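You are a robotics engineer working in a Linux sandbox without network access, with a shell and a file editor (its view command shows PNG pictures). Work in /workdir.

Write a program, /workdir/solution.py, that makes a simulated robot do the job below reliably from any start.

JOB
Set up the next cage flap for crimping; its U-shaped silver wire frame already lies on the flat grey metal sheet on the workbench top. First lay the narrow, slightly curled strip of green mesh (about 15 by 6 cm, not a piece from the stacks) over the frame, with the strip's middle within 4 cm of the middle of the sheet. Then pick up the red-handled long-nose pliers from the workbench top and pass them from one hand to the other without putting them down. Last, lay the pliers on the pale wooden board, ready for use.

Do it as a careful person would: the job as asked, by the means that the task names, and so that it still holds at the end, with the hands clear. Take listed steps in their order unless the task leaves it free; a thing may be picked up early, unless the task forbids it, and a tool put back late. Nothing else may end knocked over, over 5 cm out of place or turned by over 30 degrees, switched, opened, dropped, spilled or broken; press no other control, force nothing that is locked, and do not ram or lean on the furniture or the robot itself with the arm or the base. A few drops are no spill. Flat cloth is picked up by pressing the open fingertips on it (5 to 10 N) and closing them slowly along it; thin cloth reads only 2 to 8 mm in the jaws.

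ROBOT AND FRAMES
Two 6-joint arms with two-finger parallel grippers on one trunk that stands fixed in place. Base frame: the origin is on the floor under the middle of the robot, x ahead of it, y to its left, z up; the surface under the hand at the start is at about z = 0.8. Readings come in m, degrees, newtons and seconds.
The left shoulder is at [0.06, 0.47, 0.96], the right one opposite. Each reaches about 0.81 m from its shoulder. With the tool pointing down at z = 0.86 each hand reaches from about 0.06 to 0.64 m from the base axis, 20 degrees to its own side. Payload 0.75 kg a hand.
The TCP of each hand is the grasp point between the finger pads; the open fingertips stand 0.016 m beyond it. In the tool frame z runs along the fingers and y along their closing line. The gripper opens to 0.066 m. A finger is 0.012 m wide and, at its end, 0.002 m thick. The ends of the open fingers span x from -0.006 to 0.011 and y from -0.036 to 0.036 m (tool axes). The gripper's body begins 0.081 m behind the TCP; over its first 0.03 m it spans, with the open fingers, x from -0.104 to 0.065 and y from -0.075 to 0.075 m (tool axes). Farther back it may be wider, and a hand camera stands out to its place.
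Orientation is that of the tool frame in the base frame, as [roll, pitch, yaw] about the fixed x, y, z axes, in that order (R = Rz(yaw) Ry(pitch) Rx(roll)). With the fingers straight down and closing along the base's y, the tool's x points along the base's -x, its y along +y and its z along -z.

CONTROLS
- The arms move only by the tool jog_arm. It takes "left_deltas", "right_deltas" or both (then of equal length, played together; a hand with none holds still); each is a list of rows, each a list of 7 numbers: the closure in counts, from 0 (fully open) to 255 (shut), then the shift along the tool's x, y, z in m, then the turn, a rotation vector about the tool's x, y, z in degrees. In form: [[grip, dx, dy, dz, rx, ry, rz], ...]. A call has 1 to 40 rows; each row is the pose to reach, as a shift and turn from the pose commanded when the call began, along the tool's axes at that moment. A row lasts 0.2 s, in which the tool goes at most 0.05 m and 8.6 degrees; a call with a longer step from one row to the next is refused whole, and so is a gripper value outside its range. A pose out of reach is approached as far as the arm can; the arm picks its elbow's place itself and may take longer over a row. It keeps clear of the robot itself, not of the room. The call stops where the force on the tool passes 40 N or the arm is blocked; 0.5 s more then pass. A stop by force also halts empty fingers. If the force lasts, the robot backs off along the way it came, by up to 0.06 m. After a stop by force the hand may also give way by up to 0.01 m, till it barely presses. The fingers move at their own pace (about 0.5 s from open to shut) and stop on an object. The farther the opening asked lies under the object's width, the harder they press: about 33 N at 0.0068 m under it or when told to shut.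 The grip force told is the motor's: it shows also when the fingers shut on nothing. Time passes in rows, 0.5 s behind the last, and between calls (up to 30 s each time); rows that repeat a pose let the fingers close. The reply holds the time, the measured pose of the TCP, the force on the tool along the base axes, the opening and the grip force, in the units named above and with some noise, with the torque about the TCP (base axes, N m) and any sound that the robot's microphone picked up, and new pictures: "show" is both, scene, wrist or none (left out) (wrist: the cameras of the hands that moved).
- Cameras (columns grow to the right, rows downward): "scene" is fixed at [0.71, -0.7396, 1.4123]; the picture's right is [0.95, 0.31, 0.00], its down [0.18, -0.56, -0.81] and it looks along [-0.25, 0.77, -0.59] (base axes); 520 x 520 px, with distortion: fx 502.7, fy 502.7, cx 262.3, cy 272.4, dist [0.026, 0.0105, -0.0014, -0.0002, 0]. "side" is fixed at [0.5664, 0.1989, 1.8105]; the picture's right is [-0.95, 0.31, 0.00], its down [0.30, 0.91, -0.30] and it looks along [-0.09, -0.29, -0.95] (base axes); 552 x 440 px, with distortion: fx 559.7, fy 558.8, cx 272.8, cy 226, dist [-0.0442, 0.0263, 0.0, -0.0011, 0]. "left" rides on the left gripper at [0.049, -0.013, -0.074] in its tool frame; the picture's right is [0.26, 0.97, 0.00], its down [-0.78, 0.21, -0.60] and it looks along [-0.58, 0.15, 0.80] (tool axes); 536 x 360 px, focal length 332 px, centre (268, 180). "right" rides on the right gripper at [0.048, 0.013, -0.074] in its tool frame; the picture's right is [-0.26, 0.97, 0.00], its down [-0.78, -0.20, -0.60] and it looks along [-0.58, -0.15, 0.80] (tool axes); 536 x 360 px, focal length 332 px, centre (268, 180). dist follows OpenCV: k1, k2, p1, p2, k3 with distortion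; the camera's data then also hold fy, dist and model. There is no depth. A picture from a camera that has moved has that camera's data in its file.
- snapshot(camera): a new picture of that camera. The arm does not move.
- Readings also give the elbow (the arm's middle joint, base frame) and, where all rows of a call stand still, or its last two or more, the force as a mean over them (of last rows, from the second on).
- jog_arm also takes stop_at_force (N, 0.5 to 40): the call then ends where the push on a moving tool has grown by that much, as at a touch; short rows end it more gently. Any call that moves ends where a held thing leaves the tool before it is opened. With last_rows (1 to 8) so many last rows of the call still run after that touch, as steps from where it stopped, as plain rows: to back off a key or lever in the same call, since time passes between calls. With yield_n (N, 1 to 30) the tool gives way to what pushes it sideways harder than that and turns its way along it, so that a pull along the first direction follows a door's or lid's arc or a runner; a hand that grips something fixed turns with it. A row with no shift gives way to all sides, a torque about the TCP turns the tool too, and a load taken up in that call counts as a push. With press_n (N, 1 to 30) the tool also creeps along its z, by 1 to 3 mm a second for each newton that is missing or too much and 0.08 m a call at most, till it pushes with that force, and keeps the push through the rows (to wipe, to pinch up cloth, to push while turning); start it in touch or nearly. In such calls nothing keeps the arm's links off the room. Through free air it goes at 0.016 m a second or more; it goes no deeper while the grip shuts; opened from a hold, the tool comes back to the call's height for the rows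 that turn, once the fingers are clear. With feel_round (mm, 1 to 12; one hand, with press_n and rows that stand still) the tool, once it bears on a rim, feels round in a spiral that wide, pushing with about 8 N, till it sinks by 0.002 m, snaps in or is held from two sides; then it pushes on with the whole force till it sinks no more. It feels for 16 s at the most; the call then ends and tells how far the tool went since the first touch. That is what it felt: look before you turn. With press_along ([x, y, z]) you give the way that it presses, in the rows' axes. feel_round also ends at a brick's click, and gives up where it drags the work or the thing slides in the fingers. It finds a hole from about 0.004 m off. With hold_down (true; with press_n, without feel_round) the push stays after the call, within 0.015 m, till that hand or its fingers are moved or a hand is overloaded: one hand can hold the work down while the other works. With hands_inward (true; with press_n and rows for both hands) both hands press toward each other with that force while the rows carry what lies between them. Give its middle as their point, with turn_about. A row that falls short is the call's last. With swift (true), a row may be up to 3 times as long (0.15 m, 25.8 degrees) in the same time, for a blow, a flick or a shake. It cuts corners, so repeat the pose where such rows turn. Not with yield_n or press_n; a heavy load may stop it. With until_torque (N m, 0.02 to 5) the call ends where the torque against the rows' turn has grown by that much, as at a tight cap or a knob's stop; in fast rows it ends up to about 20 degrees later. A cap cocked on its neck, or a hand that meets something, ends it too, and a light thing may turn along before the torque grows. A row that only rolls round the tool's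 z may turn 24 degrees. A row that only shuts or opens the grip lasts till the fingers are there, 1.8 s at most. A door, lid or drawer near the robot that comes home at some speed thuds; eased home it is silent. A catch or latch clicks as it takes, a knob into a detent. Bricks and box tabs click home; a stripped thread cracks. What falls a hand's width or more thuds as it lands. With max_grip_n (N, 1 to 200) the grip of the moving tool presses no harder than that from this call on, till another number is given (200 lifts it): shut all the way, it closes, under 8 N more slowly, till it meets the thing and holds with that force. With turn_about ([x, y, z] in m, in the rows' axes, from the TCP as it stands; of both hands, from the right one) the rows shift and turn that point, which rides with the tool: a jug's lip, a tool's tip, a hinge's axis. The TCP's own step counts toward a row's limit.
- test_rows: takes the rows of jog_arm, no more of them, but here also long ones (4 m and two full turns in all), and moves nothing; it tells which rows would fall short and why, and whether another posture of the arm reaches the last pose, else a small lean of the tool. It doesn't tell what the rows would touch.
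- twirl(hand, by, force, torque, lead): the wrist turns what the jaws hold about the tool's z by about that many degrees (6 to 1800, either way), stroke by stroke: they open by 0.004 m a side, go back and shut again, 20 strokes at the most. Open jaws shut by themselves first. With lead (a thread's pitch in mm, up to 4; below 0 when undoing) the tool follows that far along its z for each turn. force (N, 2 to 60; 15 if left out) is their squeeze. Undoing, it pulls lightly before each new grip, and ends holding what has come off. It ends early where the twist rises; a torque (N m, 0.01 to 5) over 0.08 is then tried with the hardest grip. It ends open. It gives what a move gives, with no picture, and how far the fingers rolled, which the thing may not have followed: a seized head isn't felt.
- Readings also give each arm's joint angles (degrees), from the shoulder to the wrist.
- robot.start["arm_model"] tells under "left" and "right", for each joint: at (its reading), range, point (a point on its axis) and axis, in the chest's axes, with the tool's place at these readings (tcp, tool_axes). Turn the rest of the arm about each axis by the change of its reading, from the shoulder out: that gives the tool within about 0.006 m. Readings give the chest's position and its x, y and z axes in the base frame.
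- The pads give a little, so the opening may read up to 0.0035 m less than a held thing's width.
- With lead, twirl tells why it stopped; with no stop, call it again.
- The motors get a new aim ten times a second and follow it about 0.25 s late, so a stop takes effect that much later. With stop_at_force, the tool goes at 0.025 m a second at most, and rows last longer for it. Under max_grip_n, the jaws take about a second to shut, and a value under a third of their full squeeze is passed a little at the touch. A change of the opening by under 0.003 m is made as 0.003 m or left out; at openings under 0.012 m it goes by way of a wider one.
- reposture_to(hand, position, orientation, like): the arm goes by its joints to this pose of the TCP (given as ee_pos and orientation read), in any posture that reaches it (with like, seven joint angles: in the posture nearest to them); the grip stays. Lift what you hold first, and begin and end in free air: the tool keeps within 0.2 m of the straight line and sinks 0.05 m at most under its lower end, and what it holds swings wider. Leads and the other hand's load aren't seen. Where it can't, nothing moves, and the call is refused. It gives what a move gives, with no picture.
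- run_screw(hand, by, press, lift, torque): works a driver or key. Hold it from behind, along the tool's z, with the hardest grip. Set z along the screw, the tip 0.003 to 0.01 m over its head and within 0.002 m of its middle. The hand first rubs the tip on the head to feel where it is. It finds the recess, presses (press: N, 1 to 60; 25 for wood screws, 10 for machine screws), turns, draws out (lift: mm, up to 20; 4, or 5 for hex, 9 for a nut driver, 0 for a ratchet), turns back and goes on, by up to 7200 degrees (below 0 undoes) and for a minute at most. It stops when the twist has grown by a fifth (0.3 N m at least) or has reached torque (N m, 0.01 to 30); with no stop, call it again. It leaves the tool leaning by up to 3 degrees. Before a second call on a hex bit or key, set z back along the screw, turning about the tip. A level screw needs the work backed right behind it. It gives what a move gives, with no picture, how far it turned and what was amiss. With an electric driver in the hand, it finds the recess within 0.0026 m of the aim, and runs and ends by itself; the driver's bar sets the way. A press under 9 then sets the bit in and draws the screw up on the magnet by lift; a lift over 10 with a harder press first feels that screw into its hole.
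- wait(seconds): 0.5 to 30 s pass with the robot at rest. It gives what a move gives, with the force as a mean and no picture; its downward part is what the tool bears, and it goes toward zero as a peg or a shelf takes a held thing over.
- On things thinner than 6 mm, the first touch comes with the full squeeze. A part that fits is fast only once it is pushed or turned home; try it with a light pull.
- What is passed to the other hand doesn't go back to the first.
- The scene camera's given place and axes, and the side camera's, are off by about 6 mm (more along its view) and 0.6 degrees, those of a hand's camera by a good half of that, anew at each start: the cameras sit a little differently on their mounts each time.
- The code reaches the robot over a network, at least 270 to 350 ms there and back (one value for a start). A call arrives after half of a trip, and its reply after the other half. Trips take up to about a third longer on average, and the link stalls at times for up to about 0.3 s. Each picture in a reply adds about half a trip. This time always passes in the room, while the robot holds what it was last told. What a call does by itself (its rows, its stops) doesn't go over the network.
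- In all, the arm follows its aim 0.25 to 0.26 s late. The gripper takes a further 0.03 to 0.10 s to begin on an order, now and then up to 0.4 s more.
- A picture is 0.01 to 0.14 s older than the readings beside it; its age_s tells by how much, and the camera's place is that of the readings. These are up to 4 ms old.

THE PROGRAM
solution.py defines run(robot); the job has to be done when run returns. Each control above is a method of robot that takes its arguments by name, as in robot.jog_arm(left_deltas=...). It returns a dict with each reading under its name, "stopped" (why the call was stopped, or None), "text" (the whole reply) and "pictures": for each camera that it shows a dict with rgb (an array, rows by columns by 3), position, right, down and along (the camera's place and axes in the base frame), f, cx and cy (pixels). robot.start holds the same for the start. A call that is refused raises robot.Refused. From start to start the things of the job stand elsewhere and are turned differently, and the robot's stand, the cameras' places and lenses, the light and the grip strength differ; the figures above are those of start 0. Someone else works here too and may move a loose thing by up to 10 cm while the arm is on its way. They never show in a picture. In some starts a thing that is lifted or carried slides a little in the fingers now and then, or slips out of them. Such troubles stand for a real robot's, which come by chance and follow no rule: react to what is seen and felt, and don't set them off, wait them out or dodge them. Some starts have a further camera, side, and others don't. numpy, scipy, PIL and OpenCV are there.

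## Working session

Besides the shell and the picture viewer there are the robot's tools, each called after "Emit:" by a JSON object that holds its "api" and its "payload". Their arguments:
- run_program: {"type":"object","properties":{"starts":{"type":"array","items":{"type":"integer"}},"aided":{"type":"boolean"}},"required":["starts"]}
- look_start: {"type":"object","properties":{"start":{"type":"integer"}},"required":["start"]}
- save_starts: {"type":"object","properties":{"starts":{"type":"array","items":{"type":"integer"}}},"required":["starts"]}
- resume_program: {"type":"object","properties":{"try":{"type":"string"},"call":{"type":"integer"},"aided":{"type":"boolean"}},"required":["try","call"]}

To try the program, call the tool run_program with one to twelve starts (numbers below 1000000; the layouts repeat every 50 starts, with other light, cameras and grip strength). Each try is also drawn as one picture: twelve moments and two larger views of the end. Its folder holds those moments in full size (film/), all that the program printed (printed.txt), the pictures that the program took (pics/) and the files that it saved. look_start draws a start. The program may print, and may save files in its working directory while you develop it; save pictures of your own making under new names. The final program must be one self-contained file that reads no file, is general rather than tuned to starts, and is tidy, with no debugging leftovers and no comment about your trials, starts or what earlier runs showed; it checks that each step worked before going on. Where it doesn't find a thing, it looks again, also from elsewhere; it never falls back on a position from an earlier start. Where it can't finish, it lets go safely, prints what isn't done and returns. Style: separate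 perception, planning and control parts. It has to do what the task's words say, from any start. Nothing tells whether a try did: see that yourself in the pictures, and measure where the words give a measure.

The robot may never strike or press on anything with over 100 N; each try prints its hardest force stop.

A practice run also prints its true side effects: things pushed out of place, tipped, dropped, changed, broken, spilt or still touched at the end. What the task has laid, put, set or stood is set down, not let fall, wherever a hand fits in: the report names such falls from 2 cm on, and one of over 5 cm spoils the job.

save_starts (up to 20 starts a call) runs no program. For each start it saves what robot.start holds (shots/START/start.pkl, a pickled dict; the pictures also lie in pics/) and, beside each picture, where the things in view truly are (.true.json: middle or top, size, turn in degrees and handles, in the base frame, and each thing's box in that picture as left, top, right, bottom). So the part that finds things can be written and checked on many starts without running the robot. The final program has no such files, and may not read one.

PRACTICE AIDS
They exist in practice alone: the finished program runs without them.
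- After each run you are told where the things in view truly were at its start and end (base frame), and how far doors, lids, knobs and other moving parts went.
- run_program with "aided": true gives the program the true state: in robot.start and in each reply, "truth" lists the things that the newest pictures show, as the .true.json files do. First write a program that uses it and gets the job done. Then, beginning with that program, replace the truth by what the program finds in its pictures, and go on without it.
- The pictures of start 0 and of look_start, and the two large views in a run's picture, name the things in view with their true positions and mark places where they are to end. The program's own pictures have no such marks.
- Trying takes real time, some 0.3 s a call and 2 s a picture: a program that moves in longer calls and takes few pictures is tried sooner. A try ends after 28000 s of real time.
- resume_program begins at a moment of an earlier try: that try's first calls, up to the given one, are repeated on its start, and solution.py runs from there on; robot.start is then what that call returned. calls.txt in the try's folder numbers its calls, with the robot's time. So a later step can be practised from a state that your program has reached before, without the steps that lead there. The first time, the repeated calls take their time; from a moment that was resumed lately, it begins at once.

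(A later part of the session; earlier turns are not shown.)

View /workdir/chk_d.png

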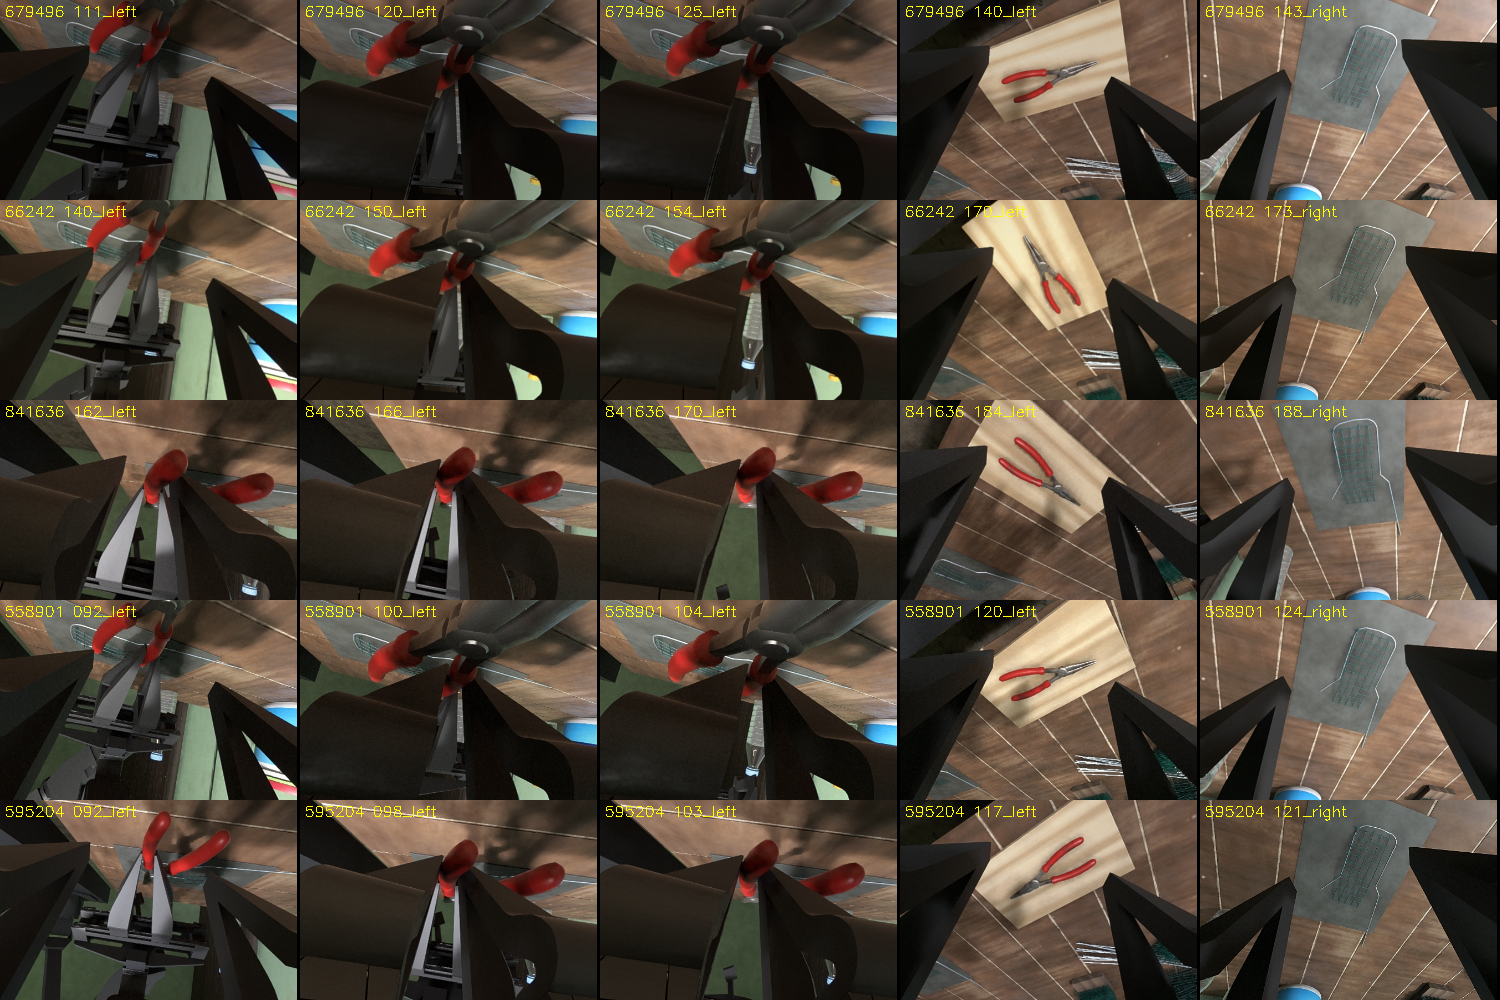

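View /workdir/chk_e.png

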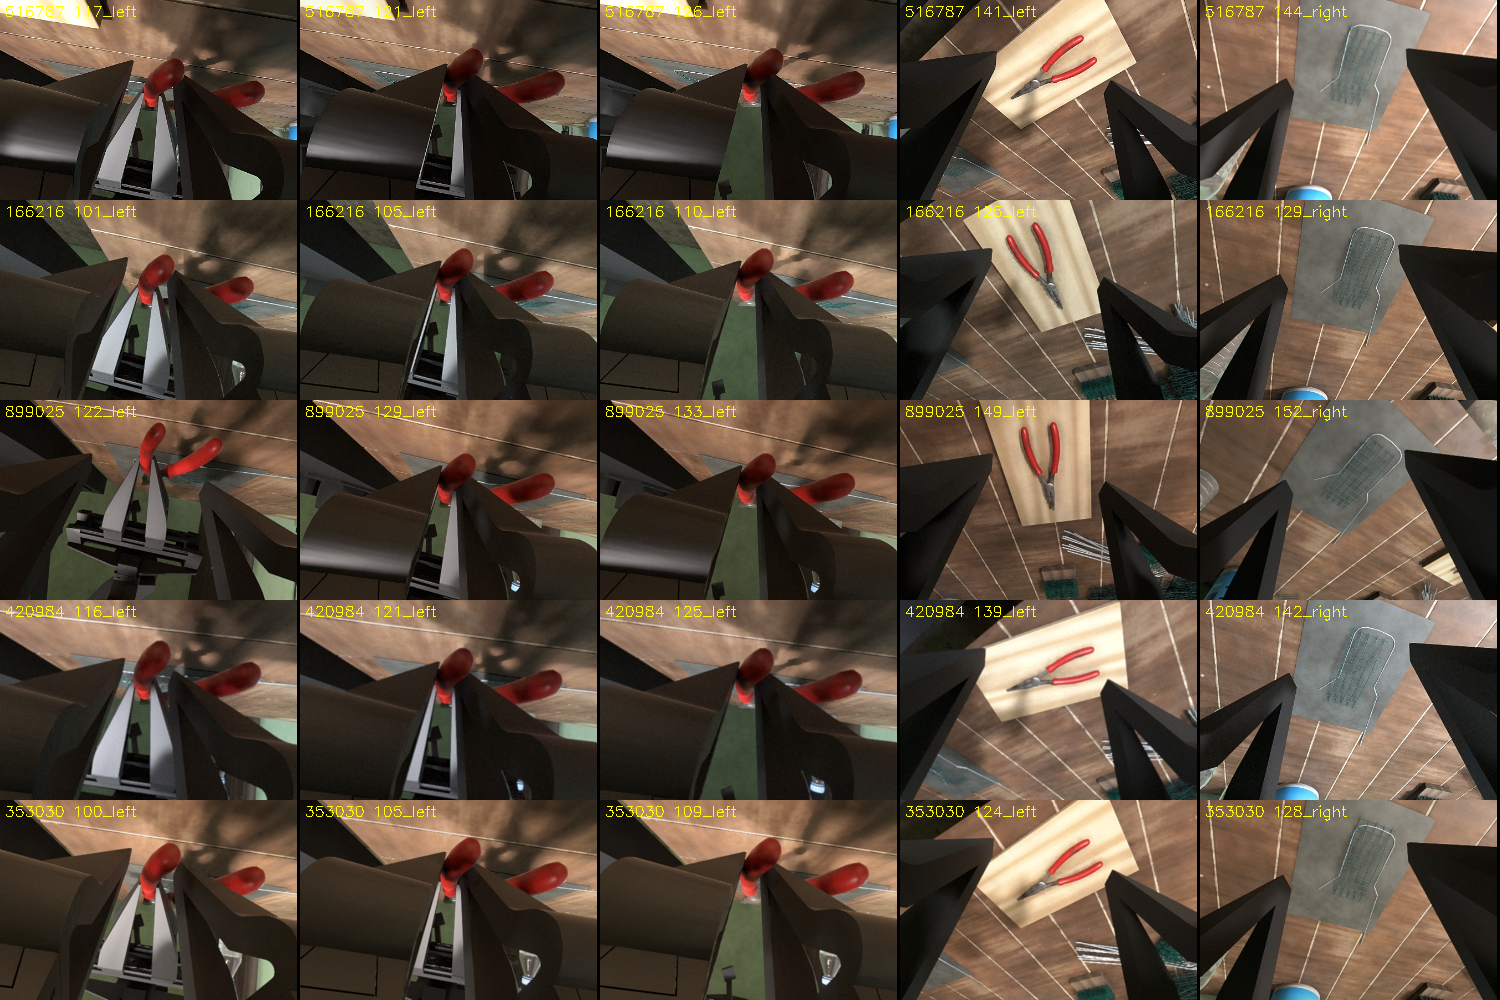

